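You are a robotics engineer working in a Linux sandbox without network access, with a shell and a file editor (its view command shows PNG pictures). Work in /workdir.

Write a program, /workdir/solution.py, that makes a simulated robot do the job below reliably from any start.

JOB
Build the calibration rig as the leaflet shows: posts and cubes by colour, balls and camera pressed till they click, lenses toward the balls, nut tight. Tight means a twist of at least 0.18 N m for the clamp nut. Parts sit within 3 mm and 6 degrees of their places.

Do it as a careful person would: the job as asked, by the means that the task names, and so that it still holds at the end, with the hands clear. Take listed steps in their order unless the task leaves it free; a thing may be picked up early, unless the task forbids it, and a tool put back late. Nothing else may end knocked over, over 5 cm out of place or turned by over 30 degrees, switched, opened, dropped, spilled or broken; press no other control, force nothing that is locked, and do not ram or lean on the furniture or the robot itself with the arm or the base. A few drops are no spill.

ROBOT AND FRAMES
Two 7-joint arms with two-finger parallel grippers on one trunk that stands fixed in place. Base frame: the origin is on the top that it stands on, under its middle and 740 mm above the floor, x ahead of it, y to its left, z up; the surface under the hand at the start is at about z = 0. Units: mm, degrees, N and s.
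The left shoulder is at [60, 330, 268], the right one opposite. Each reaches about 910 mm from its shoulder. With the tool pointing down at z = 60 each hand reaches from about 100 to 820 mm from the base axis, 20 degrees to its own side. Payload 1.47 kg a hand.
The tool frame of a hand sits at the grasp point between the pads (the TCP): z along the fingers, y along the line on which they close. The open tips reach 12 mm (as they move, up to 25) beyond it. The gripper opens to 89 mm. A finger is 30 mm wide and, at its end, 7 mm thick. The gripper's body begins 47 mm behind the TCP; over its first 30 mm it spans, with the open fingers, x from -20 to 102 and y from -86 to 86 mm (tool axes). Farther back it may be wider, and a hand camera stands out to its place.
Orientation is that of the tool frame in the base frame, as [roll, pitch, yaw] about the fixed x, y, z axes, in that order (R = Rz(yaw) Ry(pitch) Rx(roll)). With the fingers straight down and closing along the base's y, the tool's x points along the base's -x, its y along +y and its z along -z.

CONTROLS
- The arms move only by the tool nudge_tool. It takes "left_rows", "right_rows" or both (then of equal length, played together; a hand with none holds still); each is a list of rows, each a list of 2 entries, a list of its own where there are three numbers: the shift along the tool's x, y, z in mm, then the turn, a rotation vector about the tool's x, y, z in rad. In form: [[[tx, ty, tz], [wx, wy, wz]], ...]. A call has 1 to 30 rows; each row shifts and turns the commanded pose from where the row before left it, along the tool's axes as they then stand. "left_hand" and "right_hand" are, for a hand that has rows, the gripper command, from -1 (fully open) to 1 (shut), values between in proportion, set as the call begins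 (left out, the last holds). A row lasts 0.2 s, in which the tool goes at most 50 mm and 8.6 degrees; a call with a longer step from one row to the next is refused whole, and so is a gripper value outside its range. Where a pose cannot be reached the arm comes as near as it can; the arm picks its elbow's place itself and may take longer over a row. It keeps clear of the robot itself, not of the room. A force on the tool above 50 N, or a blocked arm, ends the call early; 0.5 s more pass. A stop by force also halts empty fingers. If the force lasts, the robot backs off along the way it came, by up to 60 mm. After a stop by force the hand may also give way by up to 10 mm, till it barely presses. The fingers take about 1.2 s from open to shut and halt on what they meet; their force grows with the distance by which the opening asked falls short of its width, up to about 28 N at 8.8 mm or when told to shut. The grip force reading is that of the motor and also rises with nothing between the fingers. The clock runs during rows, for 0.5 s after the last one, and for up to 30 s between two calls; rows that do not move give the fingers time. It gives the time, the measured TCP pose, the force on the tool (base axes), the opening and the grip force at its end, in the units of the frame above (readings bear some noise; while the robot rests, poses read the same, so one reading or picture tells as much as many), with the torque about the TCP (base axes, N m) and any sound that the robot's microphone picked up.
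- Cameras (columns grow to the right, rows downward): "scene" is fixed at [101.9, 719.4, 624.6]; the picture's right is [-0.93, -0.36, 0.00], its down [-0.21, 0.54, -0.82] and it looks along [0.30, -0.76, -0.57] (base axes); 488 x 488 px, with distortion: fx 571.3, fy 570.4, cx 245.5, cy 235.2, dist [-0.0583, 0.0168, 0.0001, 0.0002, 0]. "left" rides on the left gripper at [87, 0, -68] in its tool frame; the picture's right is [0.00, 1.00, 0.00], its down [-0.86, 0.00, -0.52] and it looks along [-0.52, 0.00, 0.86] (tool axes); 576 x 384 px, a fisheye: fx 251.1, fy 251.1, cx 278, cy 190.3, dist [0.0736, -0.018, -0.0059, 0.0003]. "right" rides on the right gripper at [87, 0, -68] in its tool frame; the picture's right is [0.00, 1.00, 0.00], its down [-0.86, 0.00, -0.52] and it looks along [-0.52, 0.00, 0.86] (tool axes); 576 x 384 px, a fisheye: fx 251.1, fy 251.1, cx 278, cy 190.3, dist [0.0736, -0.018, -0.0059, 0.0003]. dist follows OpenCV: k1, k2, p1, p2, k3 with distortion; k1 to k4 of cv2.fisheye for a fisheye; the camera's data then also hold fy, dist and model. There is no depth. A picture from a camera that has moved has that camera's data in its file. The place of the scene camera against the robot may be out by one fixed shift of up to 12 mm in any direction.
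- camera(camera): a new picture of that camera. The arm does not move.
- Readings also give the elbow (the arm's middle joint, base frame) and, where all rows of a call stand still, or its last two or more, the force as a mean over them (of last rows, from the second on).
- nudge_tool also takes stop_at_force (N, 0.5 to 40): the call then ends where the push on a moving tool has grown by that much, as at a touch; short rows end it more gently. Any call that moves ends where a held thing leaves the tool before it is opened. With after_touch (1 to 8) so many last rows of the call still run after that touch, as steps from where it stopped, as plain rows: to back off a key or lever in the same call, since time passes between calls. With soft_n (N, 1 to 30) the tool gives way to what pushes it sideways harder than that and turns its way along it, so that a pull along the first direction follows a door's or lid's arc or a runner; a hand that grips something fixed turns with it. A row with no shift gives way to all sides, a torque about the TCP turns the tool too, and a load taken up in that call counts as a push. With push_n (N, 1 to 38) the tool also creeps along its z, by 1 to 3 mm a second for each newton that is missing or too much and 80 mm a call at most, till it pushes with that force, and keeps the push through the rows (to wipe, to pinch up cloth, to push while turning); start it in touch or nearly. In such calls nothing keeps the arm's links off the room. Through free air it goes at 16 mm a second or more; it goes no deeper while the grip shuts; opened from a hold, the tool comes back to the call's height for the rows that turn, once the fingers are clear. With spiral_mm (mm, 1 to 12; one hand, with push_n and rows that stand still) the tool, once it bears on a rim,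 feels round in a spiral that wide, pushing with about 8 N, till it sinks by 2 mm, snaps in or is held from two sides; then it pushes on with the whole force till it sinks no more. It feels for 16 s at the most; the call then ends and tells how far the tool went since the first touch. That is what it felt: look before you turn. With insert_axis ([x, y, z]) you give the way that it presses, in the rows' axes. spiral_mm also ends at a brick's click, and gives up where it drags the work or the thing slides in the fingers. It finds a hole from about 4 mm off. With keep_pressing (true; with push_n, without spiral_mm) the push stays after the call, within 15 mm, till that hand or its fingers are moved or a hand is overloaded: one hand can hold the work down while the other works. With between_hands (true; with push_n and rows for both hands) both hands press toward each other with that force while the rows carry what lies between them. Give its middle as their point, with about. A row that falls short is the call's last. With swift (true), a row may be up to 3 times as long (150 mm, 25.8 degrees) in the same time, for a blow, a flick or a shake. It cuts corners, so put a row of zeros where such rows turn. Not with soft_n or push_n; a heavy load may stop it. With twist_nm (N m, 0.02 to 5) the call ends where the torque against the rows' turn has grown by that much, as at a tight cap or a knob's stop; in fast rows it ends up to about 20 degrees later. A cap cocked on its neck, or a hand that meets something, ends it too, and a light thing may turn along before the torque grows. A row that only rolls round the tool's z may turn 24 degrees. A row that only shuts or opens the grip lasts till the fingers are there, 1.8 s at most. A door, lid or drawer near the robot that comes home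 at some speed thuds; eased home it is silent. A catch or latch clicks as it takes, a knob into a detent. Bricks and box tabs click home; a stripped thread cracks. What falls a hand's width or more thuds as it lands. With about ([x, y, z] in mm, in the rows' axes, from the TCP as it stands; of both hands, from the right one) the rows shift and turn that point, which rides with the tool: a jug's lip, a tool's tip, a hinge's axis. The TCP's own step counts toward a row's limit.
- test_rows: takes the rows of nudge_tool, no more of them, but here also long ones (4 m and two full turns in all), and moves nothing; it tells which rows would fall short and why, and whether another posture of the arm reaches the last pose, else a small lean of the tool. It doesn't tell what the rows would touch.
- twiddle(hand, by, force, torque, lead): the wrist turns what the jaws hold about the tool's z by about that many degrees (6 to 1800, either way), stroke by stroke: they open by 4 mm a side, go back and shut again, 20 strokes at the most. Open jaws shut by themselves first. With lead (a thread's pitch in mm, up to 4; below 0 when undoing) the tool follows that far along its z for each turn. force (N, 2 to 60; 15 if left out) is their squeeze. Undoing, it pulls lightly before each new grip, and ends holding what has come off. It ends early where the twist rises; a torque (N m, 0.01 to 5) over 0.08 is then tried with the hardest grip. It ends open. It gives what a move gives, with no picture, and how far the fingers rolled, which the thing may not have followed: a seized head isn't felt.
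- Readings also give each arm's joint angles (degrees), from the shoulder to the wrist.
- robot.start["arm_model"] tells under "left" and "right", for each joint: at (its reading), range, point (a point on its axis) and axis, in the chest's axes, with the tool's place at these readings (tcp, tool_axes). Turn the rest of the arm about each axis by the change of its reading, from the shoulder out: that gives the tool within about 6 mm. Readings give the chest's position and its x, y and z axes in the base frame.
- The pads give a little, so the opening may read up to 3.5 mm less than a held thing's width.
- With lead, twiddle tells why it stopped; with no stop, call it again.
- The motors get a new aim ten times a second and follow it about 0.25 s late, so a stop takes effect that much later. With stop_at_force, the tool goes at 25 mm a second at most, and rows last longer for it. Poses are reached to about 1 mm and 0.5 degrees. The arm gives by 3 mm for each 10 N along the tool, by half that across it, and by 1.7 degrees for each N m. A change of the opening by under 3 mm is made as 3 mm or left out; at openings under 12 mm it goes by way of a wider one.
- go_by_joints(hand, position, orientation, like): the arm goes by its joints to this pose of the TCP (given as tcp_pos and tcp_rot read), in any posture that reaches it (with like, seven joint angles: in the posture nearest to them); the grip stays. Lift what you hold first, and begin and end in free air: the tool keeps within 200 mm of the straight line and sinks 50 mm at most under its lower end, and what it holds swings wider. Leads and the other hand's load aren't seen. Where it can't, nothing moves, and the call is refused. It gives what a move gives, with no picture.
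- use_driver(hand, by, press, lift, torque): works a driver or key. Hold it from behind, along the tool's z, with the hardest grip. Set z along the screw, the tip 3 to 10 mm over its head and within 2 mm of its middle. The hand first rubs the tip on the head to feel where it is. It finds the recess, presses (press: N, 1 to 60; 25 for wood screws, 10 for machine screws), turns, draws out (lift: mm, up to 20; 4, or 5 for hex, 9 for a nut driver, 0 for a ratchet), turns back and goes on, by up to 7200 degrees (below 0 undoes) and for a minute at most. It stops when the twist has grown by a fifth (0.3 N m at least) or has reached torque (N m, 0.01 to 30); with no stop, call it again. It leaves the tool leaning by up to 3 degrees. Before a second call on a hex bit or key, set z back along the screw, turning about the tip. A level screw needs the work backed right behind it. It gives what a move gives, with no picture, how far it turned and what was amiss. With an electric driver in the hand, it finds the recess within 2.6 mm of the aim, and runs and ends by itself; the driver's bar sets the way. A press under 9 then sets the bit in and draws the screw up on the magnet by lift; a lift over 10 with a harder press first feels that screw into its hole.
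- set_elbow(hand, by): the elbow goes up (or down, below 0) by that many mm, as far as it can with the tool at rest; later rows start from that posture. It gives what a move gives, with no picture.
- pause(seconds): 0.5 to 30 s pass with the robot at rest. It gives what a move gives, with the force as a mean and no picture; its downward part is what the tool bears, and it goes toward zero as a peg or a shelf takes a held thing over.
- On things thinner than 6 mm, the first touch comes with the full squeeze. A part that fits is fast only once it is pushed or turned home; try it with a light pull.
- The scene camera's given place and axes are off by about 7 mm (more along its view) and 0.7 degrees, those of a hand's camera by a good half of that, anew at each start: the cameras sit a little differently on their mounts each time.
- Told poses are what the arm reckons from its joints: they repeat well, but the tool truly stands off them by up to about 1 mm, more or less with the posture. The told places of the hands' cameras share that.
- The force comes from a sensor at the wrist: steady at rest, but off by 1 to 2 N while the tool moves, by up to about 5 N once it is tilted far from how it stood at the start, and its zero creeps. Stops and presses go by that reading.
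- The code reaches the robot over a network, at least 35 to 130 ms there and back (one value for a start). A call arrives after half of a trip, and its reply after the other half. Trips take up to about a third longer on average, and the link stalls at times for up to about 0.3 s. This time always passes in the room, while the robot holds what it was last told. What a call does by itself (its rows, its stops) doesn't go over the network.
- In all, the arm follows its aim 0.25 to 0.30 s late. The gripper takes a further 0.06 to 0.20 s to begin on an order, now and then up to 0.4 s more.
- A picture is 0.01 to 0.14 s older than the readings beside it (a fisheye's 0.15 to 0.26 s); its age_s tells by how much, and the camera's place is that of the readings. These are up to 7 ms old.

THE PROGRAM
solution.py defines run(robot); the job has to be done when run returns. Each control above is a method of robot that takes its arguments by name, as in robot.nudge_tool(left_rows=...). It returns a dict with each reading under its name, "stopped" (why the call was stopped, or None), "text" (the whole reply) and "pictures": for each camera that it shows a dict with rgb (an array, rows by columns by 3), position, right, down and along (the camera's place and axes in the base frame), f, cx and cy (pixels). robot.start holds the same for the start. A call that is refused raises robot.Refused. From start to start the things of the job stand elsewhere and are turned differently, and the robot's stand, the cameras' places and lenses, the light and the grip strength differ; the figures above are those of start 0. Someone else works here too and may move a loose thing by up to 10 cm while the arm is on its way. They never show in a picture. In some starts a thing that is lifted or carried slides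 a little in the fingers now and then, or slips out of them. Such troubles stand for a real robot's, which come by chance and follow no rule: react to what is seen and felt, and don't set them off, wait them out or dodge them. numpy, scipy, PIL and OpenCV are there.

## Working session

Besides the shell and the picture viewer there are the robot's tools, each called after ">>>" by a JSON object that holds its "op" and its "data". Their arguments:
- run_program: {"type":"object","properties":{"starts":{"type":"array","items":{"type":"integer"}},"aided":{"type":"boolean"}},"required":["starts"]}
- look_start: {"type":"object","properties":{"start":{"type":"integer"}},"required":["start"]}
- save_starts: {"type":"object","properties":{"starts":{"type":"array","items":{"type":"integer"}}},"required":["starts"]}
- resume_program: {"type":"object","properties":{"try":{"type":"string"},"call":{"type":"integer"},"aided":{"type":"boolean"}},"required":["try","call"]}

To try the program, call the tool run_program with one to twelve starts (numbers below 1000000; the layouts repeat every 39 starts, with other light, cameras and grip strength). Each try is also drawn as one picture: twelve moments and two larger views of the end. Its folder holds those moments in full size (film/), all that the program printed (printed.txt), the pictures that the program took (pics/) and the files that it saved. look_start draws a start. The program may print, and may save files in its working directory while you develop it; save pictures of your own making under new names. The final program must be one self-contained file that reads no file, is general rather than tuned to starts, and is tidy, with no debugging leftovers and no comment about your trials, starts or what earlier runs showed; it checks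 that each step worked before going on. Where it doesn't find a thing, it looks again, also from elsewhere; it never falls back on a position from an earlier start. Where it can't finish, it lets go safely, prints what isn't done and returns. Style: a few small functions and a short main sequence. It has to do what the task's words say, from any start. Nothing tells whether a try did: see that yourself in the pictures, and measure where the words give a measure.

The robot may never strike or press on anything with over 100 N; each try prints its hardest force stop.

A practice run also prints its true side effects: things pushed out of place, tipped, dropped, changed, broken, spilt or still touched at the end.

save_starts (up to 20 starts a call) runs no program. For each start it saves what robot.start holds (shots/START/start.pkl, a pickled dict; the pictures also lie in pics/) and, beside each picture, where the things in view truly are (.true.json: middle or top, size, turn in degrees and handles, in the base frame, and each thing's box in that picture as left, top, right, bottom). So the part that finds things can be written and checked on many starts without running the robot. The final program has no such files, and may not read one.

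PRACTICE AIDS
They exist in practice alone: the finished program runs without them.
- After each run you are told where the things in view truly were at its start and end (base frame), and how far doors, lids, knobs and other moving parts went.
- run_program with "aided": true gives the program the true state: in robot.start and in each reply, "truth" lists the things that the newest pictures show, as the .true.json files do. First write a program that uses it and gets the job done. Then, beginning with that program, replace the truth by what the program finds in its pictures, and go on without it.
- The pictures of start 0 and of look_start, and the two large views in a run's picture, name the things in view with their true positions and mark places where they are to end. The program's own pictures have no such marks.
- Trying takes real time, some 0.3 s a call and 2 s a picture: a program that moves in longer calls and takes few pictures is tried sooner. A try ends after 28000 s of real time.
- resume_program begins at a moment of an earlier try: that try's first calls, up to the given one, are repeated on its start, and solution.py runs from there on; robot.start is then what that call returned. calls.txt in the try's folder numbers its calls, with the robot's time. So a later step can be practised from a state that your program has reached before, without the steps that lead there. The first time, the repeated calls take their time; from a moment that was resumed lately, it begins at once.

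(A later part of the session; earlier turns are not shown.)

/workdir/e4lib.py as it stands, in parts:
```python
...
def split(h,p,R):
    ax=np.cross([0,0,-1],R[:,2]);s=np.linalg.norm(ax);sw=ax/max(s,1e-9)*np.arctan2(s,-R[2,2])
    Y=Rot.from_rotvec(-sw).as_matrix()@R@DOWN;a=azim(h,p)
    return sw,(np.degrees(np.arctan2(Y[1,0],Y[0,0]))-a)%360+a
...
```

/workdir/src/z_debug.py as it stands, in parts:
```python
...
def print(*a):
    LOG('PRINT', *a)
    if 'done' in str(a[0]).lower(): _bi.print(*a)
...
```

>>> {"op": "run_program", "data": {"starts": [86,88,89,90,91,92,93,94,95,96,97,98]}}

```text
start 86: the program ran to its end; ended at 2022 s after 1122 calls; force stops 0; side effects: none; picture: runs/036_start86/film.png
truly, at the start (base frame, mm): rig base middle [358.0, 227.0, 17.0], turned -97.0 degrees; red post middle [342.0, -92.0, 29.0], turned -90.0 degrees; yellow post middle [342.0, 12.0, 39.0], turned -90.0 degrees; blue post middle [398.0, -40.0, 49.0], turned -90.0 degrees; red post middle [342.0, -40.0, 29.0], turned -90.0 degrees; blue post middle [398.0, -92.0, 49.0], turned -90.0 degrees; yellow post middle [398.0, 12.0, 39.0], turned -90.0 degrees; green tag cube middle [189.0, 356.0, 17.0], turned -42.0 degrees; orange tag cube middle [120.0, 582.0, 17.0], turned -28.0 degrees; camera mast middle [410.0, 420.0, 66.0], turned -90.0 degrees; camera bracket middle [340.0, 556.0, 9.0], turned -124.0 degrees; marker ball middle [132.0, 190.0, 11.0], turned -102.0 degrees; marker ball middle [4.0, 97.0, 11.0], turned -67.0 degrees; marker ball middle [118.0, -153.0, 11.0], turned 107.0 degrees; marker ball middle [223.0, 154.0, 11.0], turned -139.0 degrees; marker ball middle [278.0, -40.0, 19.0], turned -90.0 degrees
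truly, at the end (base frame, mm): rig base middle [358.0, 227.0, 17.0], turned -97.0 degrees; red post middle [304.0, 259.0, 38.0], turned -3.0 degrees; yellow post middle [419.0, 245.0, 48.0], turned -55.0 degrees; blue post middle [410.0, 175.0, 58.0], turned -172.0 degrees; red post middle [384.0, 110.0, 38.0], turned -13.0 degrees; blue post middle [304.0, 121.0, 58.0], turned -178.0 degrees; yellow post middle [295.0, 190.0, 48.0], turned -95.0 degrees; green tag cube middle [314.0, 323.0, 29.0], turned 173.0 degrees; orange tag cube middle [424.0, 309.0, 29.0], turned 173.0 degrees; camera mast middle [371.0, 333.0, 75.0], turned -97.0 degrees; camera bracket middle [368.0, 311.0, 123.0], turned -98.0 degrees; marker ball middle [304.0, 259.0, 73.0], turned 158.0 degrees; marker ball middle [304.0, 121.0, 113.0], turned 112.0 degrees; marker ball middle [295.0, 190.0, 93.0], turned -155.0 degrees; marker ball middle [384.0, 110.0, 73.0], turned -172.0 degrees; marker ball middle [410.0, 175.0, 113.0], turned -93.0 degrees
red post: it isn't where it was seen
Done: the rig is built.

start 88: the program ran to its end; ended at 2129 s after 1157 calls; force stops 0; side effects: none; picture: runs/036_start88/film.png
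truly, at the start (base frame, mm): rig base middle [387.0, 132.0, 17.0], turned -88.0 degrees; red post middle [392.0, -192.0, 29.0], turned -90.0 degrees; yellow post middle [392.0, -88.0, 39.0], turned -90.0 degrees; blue post middle [448.0, -140.0, 49.0], turned -90.0 degrees; red post middle [392.0, -140.0, 29.0], turned -90.0 degrees; blue post middle [448.0, -192.0, 49.0], turned -90.0 degrees; yellow post middle [448.0, -88.0, 39.0], turned -90.0 degrees; green tag cube middle [240.0, 96.0, 17.0], turned -167.0 degrees; orange tag cube middle [169.0, 244.0, 17.0], turned 119.0 degrees; camera mast middle [460.0, 320.0, 66.0], turned -90.0 degrees; camera bracket middle [383.0, 434.0, 9.0], turned 65.0 degrees; marker ball middle [143.0, -71.0, 11.0], turned -121.0 degrees; marker ball middle [230.0, -53.0, 11.0], turned -69.0 degrees; marker ball middle [162.0, -185.0, 11.0], turned -7.0 degrees; marker ball middle [254.0, -1.0, 11.0], turned -144.0 degrees; marker ball middle [328.0, -140.0, 19.0], turned -90.0 degrees
truly, at the end (base frame, mm): rig base middle [387.0, 132.0, 17.0], turned -88.0 degrees; red post middle [431.0, 21.0, 38.0], turned -13.0 degrees; yellow post middle [444.0, 159.0, 48.0], turned -45.0 degrees; blue post middle [351.0, 17.0, 58.0], turned -15.0 degrees; red post middle [328.0, 155.0, 38.0], turned 19.0 degrees; blue post middle [446.0, 89.0, 58.0], turned -108.0 degrees; yellow post middle [330.0, 85.0, 48.0], turned -37.0 degrees; green tag cube middle [328.0, 220.0, 29.0], turned 3.0 degrees; orange tag cube middle [439.0, 224.0, 29.0], turned -178.0 degrees; camera mast middle [383.0, 238.0, 75.0], turned -88.0 degrees; camera bracket middle [383.0, 216.0, 123.0], turned -88.0 degrees; marker ball middle [444.0, 159.0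, 93.0], turned -28.0 degrees; marker ball middle [328.0, 155.0, 73.0], turned 107.0 degrees; marker ball middle [330.0, 85.0, 93.0], turned -149.0 degrees; marker ball middle [431.0, 21.0, 73.0], turned -162.0 degrees; marker ball middle [351.0, 17.0, 113.0], turned -137.0 degrees
ball: no grip reaches it
ball: it isn't where it was seen
Done: the rig is built.

start 89: the program ran to its end; ended at 2020 s after 1104 calls; force stops 0; side effects: none; picture: runs/036_start89/film.png
truly, at the start (base frame, mm): rig base middle [461.0, -92.0, 17.0], turned -93.0 degrees; red post middle [392.0, -392.0, 29.0], turned -90.0 degrees; yellow post middle [392.0, -288.0, 39.0], turned -90.0 degrees; blue post middle [448.0, -340.0, 49.0], turned -90.0 degrees; red post middle [392.0, -340.0, 29.0], turned -90.0 degrees; blue post middle [448.0, -392.0, 49.0], turned -90.0 degrees; yellow post middle [448.0, -288.0, 39.0], turned -90.0 degrees; green tag cube middle [268.0, 77.0, 17.0], turned 0.0 degrees; orange tag cube middle [348.0, 295.0, 17.0], turned 22.0 degrees; camera mast middle [460.0, 120.0, 66.0], turned -90.0 degrees; camera bracket middle [133.0, 7.0, 9.0], turned 39.0 degrees; marker ball middle [246.0, -99.0, 11.0], turned -26.0 degrees; marker ball middle [272.0, -340.0, 19.0], turned -90.0 degrees; marker ball middle [216.0, -441.0, 11.0], turned 101.0 degrees; marker ball middle [323.0, -217.0, 11.0], turned 38.0 degrees; marker ball middle [328.0, -340.0, 19.0], turned -90.0 degrees
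truly, at the end (base frame, mm): rig base middle [462.0, -92.0, 17.0], turned -93.0 degrees; red post middle [495.0, -207.0, 38.0], turned -75.0 degrees; yellow post middle [401.0, -133.0, 48.0], turned 36.0 degrees; blue post middle [517.0, -140.0, 58.0], turned 37.0 degrees; red post middle [405.0, -63.0, 38.0], turned 38.0 degrees; blue post middle [415.0, -202.0, 58.0], turned -64.0 degrees; yellow post middle [521.0, -70.0, 48.0], turned 43.0 degrees; green tag cube middle [411.0, 1.0, 29.0], turned -93.0 degrees; orange tag cube middle [522.0, -5.0, 29.0], turned -93.0 degrees; camera mast middle [467.0, 15.0, 75.0], turned -3.0 degrees; camera bracket middle [466.0, -8.0, 123.0], turned -93.0 degrees; marker ball middle [495.0, -207.0, 73.0], turned -169.0 degrees; marker ball middle [517.0, -140.0, 113.0], turned -144.0 degrees; marker ball middle [521.0, -70.0, 93.0], turned 177.0 degrees; marker ball middle [405.0, -63.0, 73.0], turned 56.0 degrees; marker ball middle [415.0, -202.0, 113.0], turned -71.0 degrees
ball: it isn't where it was seen
Done: the rig is built.

start 90: the program ran to its end; ended at 3205 s after 1748 calls; force stops 0; side effects: none; picture: runs/036_start90/film.png
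truly, at the start (base frame, mm): rig base middle [325.0, 20.0, 17.0], turned -90.0 degrees; red post middle [342.0, -292.0, 29.0], turned -90.0 degrees; yellow post middle [342.0, -188.0, 39.0], turned -90.0 degrees; blue post middle [398.0, -240.0, 49.0], turned -90.0 degrees; red post middle [342.0, -240.0, 29.0], turned -90.0 degrees; blue post middle [398.0, -292.0, 49.0], turned -90.0 degrees; yellow post middle [398.0, -188.0, 39.0], turned -90.0 degrees; green tag cube middle [163.0, 127.0, 17.0], turned 37.0 degrees; orange tag cube middle [254.0, 259.0, 17.0], turned 1.0 degrees; camera mast middle [410.0, 220.0, 66.0], turned -90.0 degrees; camera bracket middle [353.0, 317.0, 9.0], turned 19.0 degrees; marker ball middle [189.0, -110.0, 11.0], turned -173.0 degrees; marker ball middle [89.0, -101.0, 11.0], turned 39.0 degrees; marker ball middle [107.0, -245.0, 11.0], turned 139.0 degrees; marker ball middle [165.0, -24.0, 11.0], turned -137.0 degrees; marker ball middle [278.0, -240.0, 19.0], turned -90.0 degrees
truly, at the end (base frame, mm): rig base middle [325.0, 21.0, 17.0], turned -90.0 degrees; red post middle [267.0, 45.0, 38.0], turned -33.0 degrees; yellow post middle [267.0, -24.0, 48.0], turned -66.0 degrees; blue post middle [285.0, -92.0, 58.0], turned -70.0 degrees; red post middle [366.0, -92.0, 38.0], turned -123.0 degrees; blue post middle [383.0, -24.0, 58.0], turned -72.0 degrees; yellow post middle [382.0, 46.0, 48.0], turned -94.0 degrees; green tag cube middle [268.0, 110.0, 29.0], turned 0.0 degrees; orange tag cube middle [380.0, 111.0, 29.0], turned -1.0 degrees; camera mast middle [324.0, 127.0, 75.0], turned -180.0 degrees; camera bracket middle [324.0, 105.0, 123.0], turned -90.0 degrees; marker ball middle [382.0, 46.0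, 93.0], turned -164.0 degrees; marker ball middle [267.0, 45.0, 73.0], turned -125.0 degrees; marker ball middle [383.0, -24.0, 113.0], turned -180.0 degrees; marker ball middle [366.0, -92.0, 73.0], turned -164.0 degrees; marker ball middle [285.0, -92.0, 113.0], turned -101.0 degrees
orange cube: it has moved
orange cube: it isn't where it was seen
red post: it slipped out of the fingers
ball: it slipped out of the fingers
bracket: it slipped out of the fingers
bracket: something is in the fingers' way
Done: the rig is built.

start 91: the program ran to its end; ended at 1788 s after 998 calls; force stops 0; side effects: none; picture: runs/036_start91/film.png
truly, at the start (base frame, mm): rig base middle [332.0, 50.0, 17.0], turned -154.0 degrees; red post middle [392.0, -242.0, 29.0], turned -90.0 degrees; yellow post middle [392.0, -138.0, 39.0], turned -90.0 degrees; blue post middle [448.0, -190.0, 49.0], turned -90.0 degrees; red post middle [392.0, -190.0, 29.0], turned -90.0 degrees; blue post middle [448.0, -242.0, 49.0], turned -90.0 degrees; yellow post middle [448.0, -138.0, 39.0], turned -90.0 degrees; green tag cube middle [239.0, 273.0, 17.0], turned 179.0 degrees; orange tag cube middle [395.0, 312.0, 17.0], turned -174.0 degrees; camera mast middle [460.0, 270.0, 66.0], turned -90.0 degrees; camera bracket middle [558.0, 388.0, 9.0], turned -68.0 degrees; marker ball middle [156.0, -203.0, 11.0], turned 78.0 degrees; marker ball middle [136.0, -88.0, 11.0], turned 14.0 degrees; marker ball middle [162.0, -284.0, 11.0], turned 46.0 degrees; marker ball middle [328.0, -138.0, 19.0], turned -90.0 degrees; marker ball middle [328.0, -190.0, 19.0], turned -90.0 degrees
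truly, at the end (base frame, mm): rig base middle [332.0, 50.0, 17.0], turned -154.0 degrees; red post middle [329.0, 113.0, 38.0], turned 4.0 degrees; yellow post middle [380.0, 8.0, 48.0], turned -50.0 degrees; blue post middle [317.0, -22.0, 58.0], turned -108.0 degrees; red post middle [248.0, -36.0, 38.0], turned -60.0 degrees; blue post middle [213.0, 37.0, 58.0], turned 7.0 degrees; yellow post middle [266.0, 82.0, 48.0], turned -109.0 degrees; green tag cube middle [388.0, 139.0, 29.0], turned 26.0 degrees; orange tag cube middle [437.0, 38.0, 29.0], turned -154.0 degrees; camera mast middle [428.0, 96.0, 75.0], turned -64.0 degrees; camera bracket middle [407.0, 87.0, 123.0], turned -154.0 degrees; marker ball middle [213.0, 37.0, 113.0], turned -148.0 degrees; marker ball middle [248.0, -36.0, 73.0], turned -154.0 degrees; marker ball middle [329.0, 113.0, 73.0], turned 137.0 degrees; marker ball middle [266.0, 82.0, 93.0], turned -129.0 degrees; marker ball middle [317.0, -22.0, 113.0], turned -143.0 degrees
Done: the rig is built.

start 92: the program ran to its end; ended at 1990 s after 1095 calls; force stops 0; side effects: none; picture: runs/036_start92/film.png
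truly, at the start (base frame, mm): rig base middle [283.0, 115.0, 17.0], turned 5.0 degrees; red post middle [292.0, -242.0, 29.0], turned -90.0 degrees; yellow post middle [292.0, -138.0, 39.0], turned -90.0 degrees; blue post middle [348.0, -190.0, 49.0], turned -90.0 degrees; red post middle [292.0, -190.0, 29.0], turned -90.0 degrees; blue post middle [348.0, -242.0, 49.0], turned -90.0 degrees; yellow post middle [348.0, -138.0, 39.0], turned -90.0 degrees; green tag cube middle [36.0, 152.0, 17.0], turned 54.0 degrees; orange tag cube middle [275.0, 410.0, 17.0], turned -96.0 degrees; camera mast middle [360.0, 270.0, 66.0], turned -90.0 degrees; camera bracket middle [112.0, 446.0, 9.0], turned -71.0 degrees; marker ball middle [105.0, 47.0, 11.0], turned -108.0 degrees; marker ball middle [67.0, -226.0, 11.0], turned -75.0 degrees; marker ball middle [232.0, -312.0, 11.0], turned -18.0 degrees; marker ball middle [228.0, -138.0, 19.0], turned -90.0 degrees; marker ball middle [228.0, -190.0, 19.0], turned -90.0 degrees
truly, at the end (base frame, mm): rig base middle [283.0, 115.0, 17.0], turned 5.0 degrees; red post middle [392.0, 165.0, 38.0], turned -39.0 degrees; yellow post middle [333.0, 61.0, 48.0], turned 16.0 degrees; blue post middle [399.0, 85.0, 58.0], turned -86.0 degrees; red post middle [264.0, 55.0, 38.0], turned -77.0 degrees; blue post middle [323.0, 177.0, 58.0], turned -78.0 degrees; yellow post middle [253.0, 170.0, 48.0], turned 0.0 degrees; green tag cube middle [198.0, 51.0, 29.0], turned 5.0 degrees; orange tag cube middle [189.0, 162.0, 29.0], turned -85.0 degrees; camera mast middle [177.0, 106.0, 75.0], turned -175.0 degrees; camera bracket middle [199.0, 108.0, 123.0], turned 5.0 degrees; marker ball middle [392.0, 165.0, 73.0],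 turned -26.0 degrees; marker ball middle [399.0, 85.0, 113.0], turned 97.0 degrees; marker ball middle [323.0, 177.0, 113.0], turned -160.0 degrees; marker ball middle [253.0, 170.0, 93.0], turned 11.0 degrees; marker ball middle [333.0, 61.0, 93.0], turned -163.0 degrees
Done: the rig is built.

start 93: the program ran to its end; ended at 1612 s after 920 calls; force stops 0; side effects: none; picture: runs/036_start93/film.png
truly, at the start (base frame, mm): rig base middle [378.0, -30.0, 17.0], turned -89.0 degrees; red post middle [392.0, -342.0, 29.0], turned -90.0 degrees; yellow post middle [392.0, -238.0, 39.0], turned -90.0 degrees; blue post middle [448.0, -290.0, 49.0], turned -90.0 degrees; red post middle [392.0, -290.0, 29.0], turned -90.0 degrees; blue post middle [448.0, -342.0, 49.0], turned -90.0 degrees; yellow post middle [448.0, -238.0, 39.0], turned -90.0 degrees; green tag cube middle [192.0, 198.0, 17.0], turned 147.0 degrees; orange tag cube middle [191.0, 289.0, 17.0], turned -114.0 degrees; camera mast middle [460.0, 170.0, 66.0], turned -90.0 degrees; camera bracket middle [210.0, -59.0, 9.0], turned 116.0 degrees; marker ball middle [188.0, -190.0, 11.0], turned 78.0 degrees; marker ball middle [113.0, -199.0, 11.0], turned 25.0 degrees; marker ball middle [326.0, -460.0, 11.0], turned 145.0 degrees; marker ball middle [328.0, -238.0, 19.0], turned -90.0 degrees; marker ball middle [490.0, -225.0, 11.0], turned 35.0 degrees
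truly, at the end (base frame, mm): rig base middle [378.0, -30.0, 17.0], turned -89.0 degrees; red post middle [421.0, -142.0, 38.0], turned 10.0 degrees; yellow post middle [321.0, -76.0, 48.0], turned -38.0 degrees; blue post middle [437.0, -74.0, 58.0], turned -62.0 degrees; red post middle [320.0, -6.0, 38.0], turned 57.0 degrees; blue post middle [341.0, -144.0, 58.0], turned 52.0 degrees; yellow post middle [436.0, -4.0, 48.0], turned -48.0 degrees; green tag cube middle [321.0, 59.0, 29.0], turned 1.0 degrees; orange tag cube middle [432.0, 61.0, 29.0], turned -179.0 degrees; camera mast middle [376.0, 76.0, 75.0], turned 1.0 degrees; camera bracket middle [376.0, 54.0, 123.0], turned -89.0 degrees; marker ball middle [320.0, -6.0, 73.0], turned 77.0 degrees; marker ball middle [421.0, -142.0, 73.0], turned -164.0 degrees; marker ball middle [321.0, -76.0, 93.0], turned -164.0 degrees; marker ball middle [436.0, -4.0, 93.0], turned -16.0 degrees; marker ball middle [437.0, -74.0, 113.0], turned -134.0 degrees
Done: the rig is built.

start 94: the program ran to its end; ended at 2397 s after 1338 calls; force stops 0; side effects: none; picture: runs/036_start94/film.png
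truly, at the start (base frame, mm): rig base middle [396.0, 16.0, 17.0], turned -172.0 degrees; red post middle [392.0, -242.0, 29.0], turned -90.0 degrees; yellow post middle [392.0, -138.0, 39.0], turned -90.0 degrees; blue post middle [448.0, -190.0, 49.0], turned -90.0 degrees; red post middle [392.0, -190.0, 29.0], turned -90.0 degrees; blue post middle [448.0, -242.0, 49.0], turned -90.0 degrees; yellow post middle [448.0, -138.0, 39.0], turned -90.0 degrees; green tag cube middle [268.0, 249.0, 17.0], turned 96.0 degrees; orange tag cube middle [373.0, 342.0, 17.0], turned -41.0 degrees; camera mast middle [460.0, 270.0, 66.0], turned -90.0 degrees; camera bracket middle [485.0, 372.0, 9.0], turned -159.0 degrees; marker ball middle [181.0, -156.0, 11.0], turned -62.0 degrees; marker ball middle [272.0, -190.0, 19.0], turned -90.0 degrees; marker ball middle [120.0, -191.0, 11.0], turned -91.0 degrees; marker ball middle [328.0, -138.0, 19.0], turned -90.0 degrees; marker ball middle [328.0, -190.0, 19.0], turned -90.0 degrees
truly, at the end (base frame, mm): rig base middle [396.0, 16.0, 17.0], turned -172.0 degrees; red post middle [413.0, 76.0, 38.0], turned 5.0 degrees; yellow post middle [344.0, 68.0, 48.0], turned 12.0 degrees; red post middle [289.0, -39.0, 38.0], turned -76.0 degrees; blue post middle [278.0, 41.0, 58.0], turned -74.0 degrees; yellow post middle [428.0, -38.0, 48.0], turned -49.0 degrees; green tag cube middle [478.0, 84.0, 29.0], turned -172.0 degrees; orange tag cube middle [492.0, -28.0, 29.0], turned -81.0 degrees; camera mast middle [501.0, 30.0, 75.0], turned -172.0 degrees; camera bracket middle [479.0, 27.0, 123.0], turned -173.0 degrees; marker ball middle [289.0, -39.0, 73.0], turned 98.0 degrees; marker ball middle [428.0,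 -38.0, 93.0], turned -170.0 degrees; marker ball middle [413.0, 76.0, 73.0], turned 83.0 degrees; marker ball middle [344.0, 68.0, 93.0], turned -133.0 degrees; marker ball middle [278.0, 41.0, 113.0], turned -88.0 degrees; marker ball middle [359.0, -48.0, 113.0], turned 156.0 degrees
ball: the arm has no free way
ball: it isn't where it was seen
ball: it isn't where it was seen
Done: the rig is built.

start 95: the program ran to its end; ended at 2640 s after 1396 calls; force stops 0; side effects: none; picture: runs/036_start95/film.png
truly, at the start (base frame, mm): rig base middle [398.0, -66.0, 17.0], turned -68.0 degrees; red post middle [590.0, -318.0, 29.0], turned -45.0 degrees; yellow post middle [516.0, -245.0, 39.0], turned -45.0 degrees; blue post middle [593.0, -242.0, 49.0], turned -45.0 degrees; red post middle [553.0, -281.0, 29.0], turned -45.0 degrees; blue post middle [629.0, -279.0, 49.0], turned -45.0 degrees; yellow post middle [556.0, -205.0, 39.0], turned -45.0 degrees; green tag cube middle [168.0, -151.0, 17.0], turned 26.0 degrees; orange tag cube middle [41.0, -121.0, 17.0], turned -65.0 degrees; camera mast middle [276.0, 92.0, 66.0], turned -45.0 degrees; camera bracket middle [123.0, 35.0, 9.0], turned -124.0 degrees; marker ball middle [270.0, -341.0, 11.0], turned -153.0 degrees; marker ball middle [468.0, -366.0, 19.0], turned -45.0 degrees; marker ball middle [393.0, -492.0, 11.0], turned 78.0 degrees; marker ball middle [471.0, -290.0, 19.0], turned -45.0 degrees; marker ball middle [508.0, -327.0, 19.0], turned -45.0 degrees
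truly, at the end (base frame, mm): rig base middle [397.0, -66.0, 17.0], turned -68.0 degrees; red post middle [334.0, -65.0, 38.0], turned -107.0 degrees; yellow post middle [441.0, -21.0, 48.0], turned -9.0 degrees; blue post middle [468.0, -86.0, 58.0], turned -30.0 degrees; red post middle [477.0, -155.0, 38.0], turned -19.0 degrees; blue post middle [403.0, -186.0, 58.0], turned 91.0 degrees; yellow post middle [360.0, -130.0, 48.0], turned 79.0 degrees; green tag cube middle [311.0, -5.0, 29.0], turned -158.0 degrees; orange tag cube middle [413.0, 39.0, 29.0], turned -158.0 degrees; camera mast middle [356.0, 32.0, 75.0], turned -68.0 degrees; camera bracket middle [365.0, 12.0, 123.0], turned -68.0 degrees; marker ball middle [334.0, -65.0, 73.0], turned 82.0 degrees; marker ball middle [477.0, -155.0, 73.0], turned -17.0 degrees; marker ball middle [441.0, -21.0, 93.0], turned -157.0 degrees; marker ball middle [468.0, -86.0, 113.0], turned -15.0 degrees; marker ball middle [403.0, -186.0, 113.0], turned 88.0 degrees
ball: it isn't where it was seen
ball: no grip reaches it
ball: no grip reaches it
ball: it isn't where it was seen
nut: it isn't where it was seen
Done: the rig is built.

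start 96: the program ran to its end; ended at 1672 s after 953 calls; force stops 0; side effects: none; picture: runs/036_start96/film.png
truly, at the start (base frame, mm): rig base middle [461.0, 38.0, 17.0], turned -85.0 degrees; red post middle [392.0, -242.0, 29.0], turned -90.0 degrees; yellow post middle [392.0, -138.0, 39.0], turned -90.0 degrees; blue post middle [448.0, -190.0, 49.0], turned -90.0 degrees; red post middle [392.0, -190.0, 29.0], turned -90.0 degrees; blue post middle [448.0, -242.0, 49.0], turned -90.0 degrees; yellow post middle [448.0, -138.0, 39.0], turned -90.0 degrees; green tag cube middle [304.0, 131.0, 17.0], turned -59.0 degrees; orange tag cube middle [152.0, 246.0, 17.0], turned 93.0 degrees; camera mast middle [460.0, 270.0, 66.0], turned -90.0 degrees; camera bracket middle [332.0, 341.0, 9.0], turned 9.0 degrees; marker ball middle [185.0, -160.0, 11.0], turned 104.0 degrees; marker ball middle [272.0, -190.0, 19.0], turned -90.0 degrees; marker ball middle [167.0, -244.0, 11.0], turned 74.0 degrees; marker ball middle [328.0, -138.0, 19.0], turned -90.0 degrees; marker ball middle [328.0, -190.0, 19.0], turned -90.0 degrees
truly, at the end (base frame, mm): rig base middle [461.0, 38.0, 17.0], turned -85.0 degrees; red post middle [511.0, -71.0, 38.0], turned -1.0 degrees; yellow post middle [516.0, 68.0, 48.0], turned -50.0 degrees; blue post middle [432.0, -79.0, 58.0], turned -30.0 degrees; red post middle [400.0, 57.0, 38.0], turned 35.0 degrees; blue post middle [523.0, -2.0, 58.0], turned -56.0 degrees; yellow post middle [408.0, -13.0, 48.0], turned -119.0 degrees; green tag cube middle [396.0, 122.0, 29.0], turned 95.0 degrees; orange tag cube middle [508.0, 132.0, 29.0], turned 96.0 degrees; camera mast middle [451.0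, 144.0, 75.0], turned -175.0 degrees; camera bracket middle [453.0, 121.0, 123.0], turned -85.0 degrees; marker ball middle [511.0, -71.0, 73.0], turned -159.0 degrees; marker ball middle [408.0, -13.0, 93.0], turned -172.0 degrees; marker ball middle [523.0, -2.0, 113.0], turned 170.0 degrees; marker ball middle [516.0, 68.0, 93.0], turned -134.0 degrees; marker ball middle [432.0, -79.0, 113.0], turned -123.0 degrees
camera: it slipped out of the fingers
Done: the rig is built.

start 97: the program ran to its end; ended at 3058 s after 1681 calls; force stops 0; side effects: none; picture: runs/036_start97/film.png
truly, at the start (base frame, mm): rig base middle [247.0, 95.0, 17.0], turned 27.0 degrees; red post middle [342.0, -192.0, 29.0], turned -90.0 degrees; yellow post middle [342.0, -88.0, 39.0], turned -90.0 degrees; blue post middle [398.0, -140.0, 49.0], turned -90.0 degrees; red post middle [342.0, -140.0, 29.0], turned -90.0 degrees; blue post middle [398.0, -192.0, 49.0], turned -90.0 degrees; yellow post middle [398.0, -88.0, 39.0], turned -90.0 degrees; green tag cube middle [259.0, 319.0, 17.0], turned -74.0 degrees; orange tag cube middle [186.0, 279.0, 17.0], turned 71.0 degrees; camera mast middle [410.0, 320.0, 66.0], turned -90.0 degrees; camera bracket middle [385.0, 423.0, 9.0], turned 4.0 degrees; marker ball middle [139.0, -82.0, 11.0], turned 169.0 degrees; marker ball middle [87.0, -119.0, 11.0], turned -9.0 degrees; marker ball middle [149.0, -201.0, 11.0], turned 96.0 degrees; marker ball middle [278.0, -88.0, 19.0], turned -90.0 degrees; marker ball middle [278.0, -140.0, 19.0], turned -90.0 degrees
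truly, at the end (base frame, mm): rig base middle [247.0, 95.0, 17.0], turned 27.0 degrees; red post middle [330.0, 182.0, 38.0], turned -108.0 degrees; yellow post middle [313.0, 64.0, 48.0], turned -7.0 degrees; blue post middle [366.0, 110.0, 58.0], turned -97.0 degrees; red post middle [250.0, 32.0, 38.0], turned -98.0 degrees; blue post middle [261.0, 167.0, 58.0], turned -98.0 degrees; yellow post middle [199.0, 136.0, 48.0], turned -107.0 degrees; green tag cube middle [192.0, 5.0, 29.0], turned -153.0 degrees; orange tag cube middle [141.0, 105.0, 29.0], turned 117.0 degrees; camera bracket middle [172.0, 58.0, 123.0], turned 26.0 degrees; marker ball middle [250.0, 32.0, 73.0], turned 172.0 degrees; marker ball middle [366.0, 110.0, 113.0], turned -59.0 degrees; marker ball middle [261.0, 167.0, 113.0], turned -138.0 degrees; marker ball middle [330.0, 182.0, 73.0], turned -121.0 degrees; marker ball middle [199.0, 136.0, 93.0], turned -61.0 degrees; marker ball middle [313.0, 64.0, 93.0], turned 163.0 degrees
ball: it slipped out of the fingers
ball: it slipped out of the fingers
ball: it slipped out of the fingers
Done: the rig is built.

start 98: the program ran to its end; ended at 1907 s after 1063 calls; force stops 0; side effects: none; picture: runs/036_start98/film.png
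truly, at the start (base frame, mm): rig base middle [339.0, 62.0, 17.0], turned -89.0 degrees; red post middle [392.0, -242.0, 29.0], turned -90.0 degrees; yellow post middle [392.0, -138.0, 39.0], turned -90.0 degrees; blue post middle [448.0, -190.0, 49.0], turned -90.0 degrees; red post middle [392.0, -190.0, 29.0], turned -90.0 degrees; blue post middle [448.0, -242.0, 49.0], turned -90.0 degrees; yellow post middle [448.0, -138.0, 39.0], turned -90.0 degrees; green tag cube middle [205.0, 220.0, 17.0], turned -71.0 degrees; orange tag cube middle [272.0, 372.0, 17.0], turned 58.0 degrees; camera mast middle [460.0, 270.0, 66.0], turned -90.0 degrees; camera bracket middle [486.0, 23.0, 9.0], turned -105.0 degrees; marker ball middle [106.0, -44.0, 11.0], turned 80.0 degrees; marker ball middle [141.0, -170.0, 11.0], turned 98.0 degrees; marker ball middle [155.0, -257.0, 11.0], turned 124.0 degrees; marker ball middle [452.0, -85.0, 11.0], turned 151.0 degrees; marker ball middle [353.0, -193.0, 12.0], turned 74.0 degrees
truly, at the end (base frame, mm): rig base middle [339.0, 63.0, 17.0], turned -89.0 degrees; red post middle [280.0, 86.0, 38.0], turned -44.0 degrees; yellow post middle [396.0, 89.0, 48.0], turned -149.0 degrees; blue post middle [301.0, -52.0, 58.0], turned -55.0 degrees; red post middle [381.0, -49.0, 38.0], turned -37.0 degrees; blue post middle [398.0, 19.0, 58.0], turned -152.0 degrees; yellow post middle [281.0, 16.0, 48.0], turned -110.0 degrees; green tag cube middle [280.0, 151.0, 29.0], turned -89.0 degrees; orange tag cube middle [392.0, 154.0, 29.0], turned 91.0 degrees; camera mast middle [336.0, 169.0, 75.0], turned -89.0 degrees; camera bracket middle [337.0, 146.0, 123.0], turned -89.0 degrees; marker ball middle [396.0, 89.0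, 93.0], turned -164.0 degrees; marker ball middle [281.0, 16.0, 93.0], turned 91.0 degrees; marker ball middle [280.0, 86.0, 73.0], turned -151.0 degrees; marker ball middle [398.0, 19.0, 113.0], turned 151.0 degrees; marker ball middle [301.0, -52.0, 113.0], turned 91.0 degrees
bracket: it has moved
bracket: it isn't where it was seen
Done: the rig is built.
```

```bash
cd /workdir && ls runs/036_start86 runs/036_start86/film && ls runs/036_start86/pics | tail -5 && tail -12 runs/036_start86/calls.txt | cut -c1-220 && grep -n twiddle runs/036_start86/calls.txt | cut -c1-250; cat f3.py; df -h . | tail -1
```

```text
runs/036_start86:
calls.txt
film
film.png
pics
printed.txt
solution.py

runs/036_start86/film:
00_0s.png
01_53s.png
02_96s.png
03_156s.png
04_292s.png
05_454s.png
06_709s.png
07_878s.png
08_1088s.png
09_1343s.png
10_1656s.png
11_2022s.png
985_left.png
992_left.json
992_left.png
997_left.json
997_left.png
1111 2006.0 s nudge_tool
1112 2009.3 s nudge_tool
1113 2010.3 s nudge_tool
1114 2011.3 s nudge_tool
1115 2012.2 s nudge_tool
1116 2013.4 s nudge_tool
1117 2014.6 s nudge_tool
1118 2015.9 s nudge_tool
1119 2017.1 s nudge_tool
1120 2019.2 s nudge_tool
1121 2020.5 s nudge_tool
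1122 2021.5 s nudge_tool
1062:1062 1847.4 s twiddle
1063:1063 1909.8 s twiddle
1064:1064 1935.4 s twiddle
from k1 import *
for d in sorted(glob.glob('runs/'+sys.argv[1])):
    M=pickle.load(open(d+'/meta.pkl','rb'));o={};base=None
    for m in M:
        for t in m['truth'] or []:
            if t['name']=='rig base': base=pose(*t['centre'][:2],0,t['yaw'])
        for k in ORDER:
            for i,s in enumerate(k.seats):
                for t in m['truth'] or []:
                    if base is not None and t['name']==NM.get(k.name,k.name) and norm(bb(k,base@s)-t['centre'])<8: o[k.name,i]=(norm(bb(k,base@s)-t['centre']),t['tilt'],(t['yaw']-yaw_of(base)+180/k.symmetry)%(360/k.symmetry)-180/k.symmetry if k.symmetry<8 else 0)
    w=lambda j:max(o,key=lambda k:abs(o[k][j]))
    print(d[5:],len(o),*['%s %.1f'%(w(j)[0],o[w(j)][j]) for j in range(3)],sep=' | ')
/dev/vda        252G  7.6G   74G  10% /
```

View /workdir/runs/036_start86/film.png

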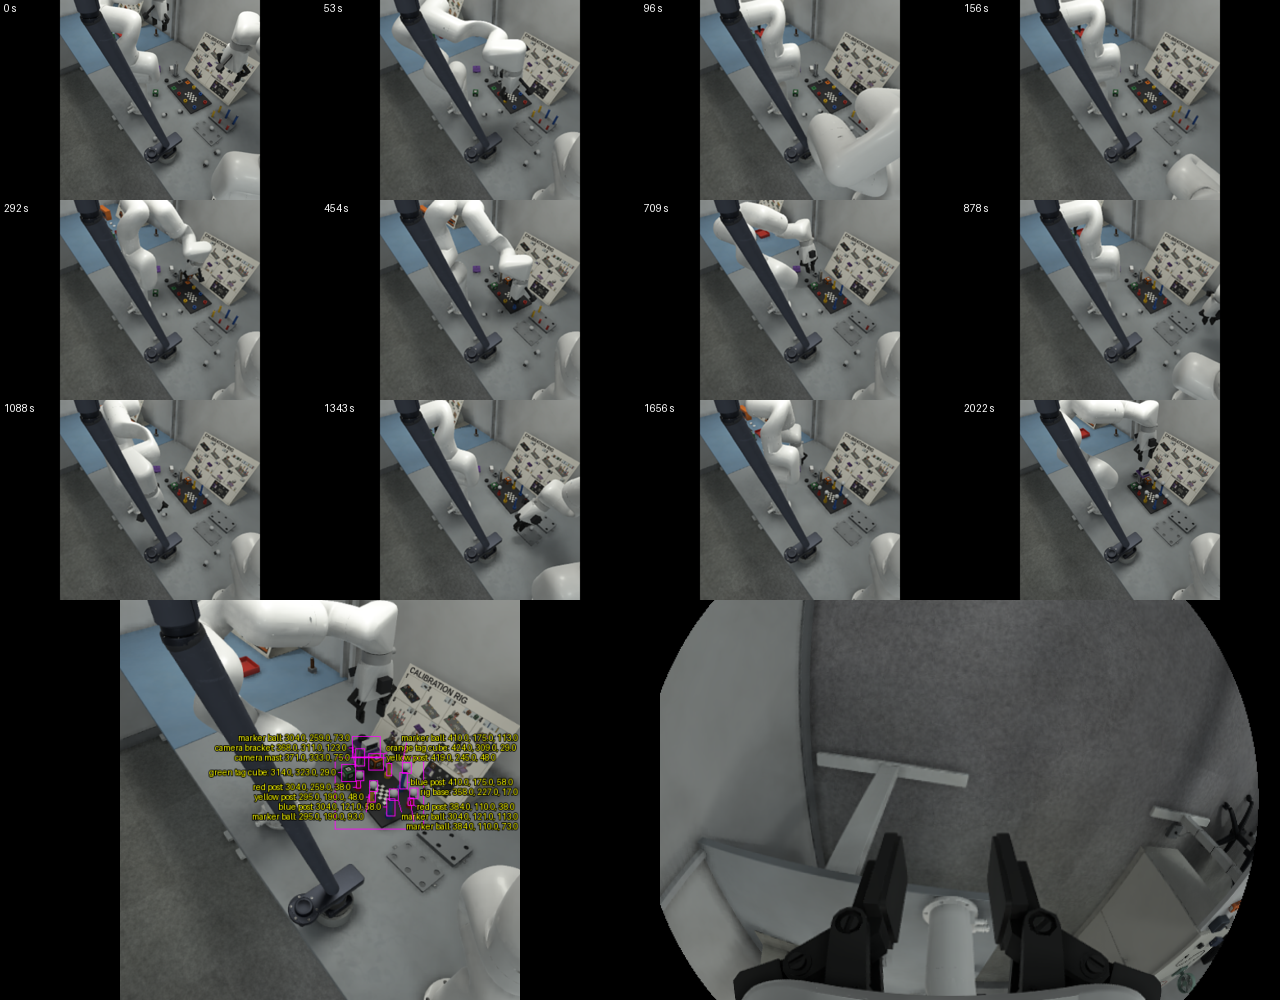

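```bash
cd /workdir && cat > endsheet.py <<'EOF'
import sys,glob,os,json,re,numpy as np
from PIL import Image,ImageDraw
run=sys.argv[1]
ds=sorted(glob.glob(f'runs/{run}_start*'),key=lambda d:int(d.split('start')[1]))
for d in ds:
    ps=sorted(glob.glob(d+'/pics/*.png'),key=lambda p:int(os.path.basename(p).split('_')[0]))
    print(d,len(ps),[os.path.basename(p) for p in ps[-4:]],len(open(d+'/calls.txt').readlines()),Image.open(sorted(glob.glob(d+'/film/*'))[-1]).size)
EOF
python endsheet.py 036; cat runs/036_start86/printed.txt; ls runs/035_start75 | head -20
```

```text
runs/036_start86 148 ['1152_left.png', '1162_left.png', '1168_left.png', '1174_left.png'] 1122 (640, 400)
runs/036_start88 157 ['1184_left.png', '1198_left.png', '1204_left.png', '1211_left.png'] 1157 (640, 400)
runs/036_start89 156 ['1130_right.png', '1143_right.png', '1149_right.png', '1155_right.png'] 1104 (640, 400)
runs/036_start90 238 ['1785_left.png', '1791_left.png', '1799_left.png', '1809_left.png'] 1748 (640, 400)
runs/036_start91 128 ['1023_left.png', '1035_left.png', '1041_left.png', '1048_left.png'] 998 (640, 400)
runs/036_start92 136 ['1125_left.png', '1130_left.png', '1136_left.png', '1149_left.png'] 1095 (640, 400)
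runs/036_start93 123 ['946_right.png', '958_right.png', '963_right.png', '968_right.png'] 920 (640, 400)
runs/036_start94 178 ['1371_left.png', '1383_left.png', '1390_left.png', '1396_left.png'] 1329 (640, 400)
runs/036_start95 192 ['1430_left.png', '1435_left.png', '1440_left.png', '1453_left.png'] 1396 (640, 400)
runs/036_start96 124 ['978_left.png', '985_left.png', '992_left.png', '1004_left.png'] 953 (640, 400)
runs/036_start97 215 ['1718_left.png', '1723_left.png', '1729_left.png', '1742_left.png'] 1681 (640, 400)
runs/036_start98 138 ['1089_left.png', '1094_left.png', '1100_left.png', '1112_left.png'] 1063 (640, 400)
red post: it isn't where it was seen
Done: the rig is built.
calls.txt
ev.pkl
film
film.png
log.txt
meta.pkl
mypics
printed.txt
solution.py
```

```bash
cd /workdir && cat > endsheet.py <<'EOF'
import sys,glob,os,json,re,numpy as np
from PIL import Image,ImageDraw
run=sys.argv[1]
ds=sorted(glob.glob(f'runs/{run}_start*'),key=lambda d:int(d.split('start')[1]))
S=Image.new('RGB',(3*576,4*384));F=Image.new('RGB',(3*640,4*400))
for i,d in enumerate(ds):
    ps=sorted(glob.glob(d+'/pics/*.png'),key=lambda p:int(os.path.basename(p).split('_')[0]))
    im=Image.open(ps[-1]).convert('RGB');im=Image.fromarray((255*(np.asarray(im)/255)**0.7).astype('uint8'));ImageDraw.Draw(im).text((5,5),d[5:],fill='yellow');S.paste(im,(i%3*576,i//3*384))
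    im=Image.open(sorted(glob.glob(d+'/film/*'))[-1]).convert('RGB');ImageDraw.Draw(im).text((5,5),d[5:],fill='yellow');F.paste(im,(i%3*640,i//3*400))
S.save(f'/tmp/last_{run}.png');F.save(f'/tmp/end_{run}.png')
EOF
python endsheet.py 036
```

```text
(no output)
```

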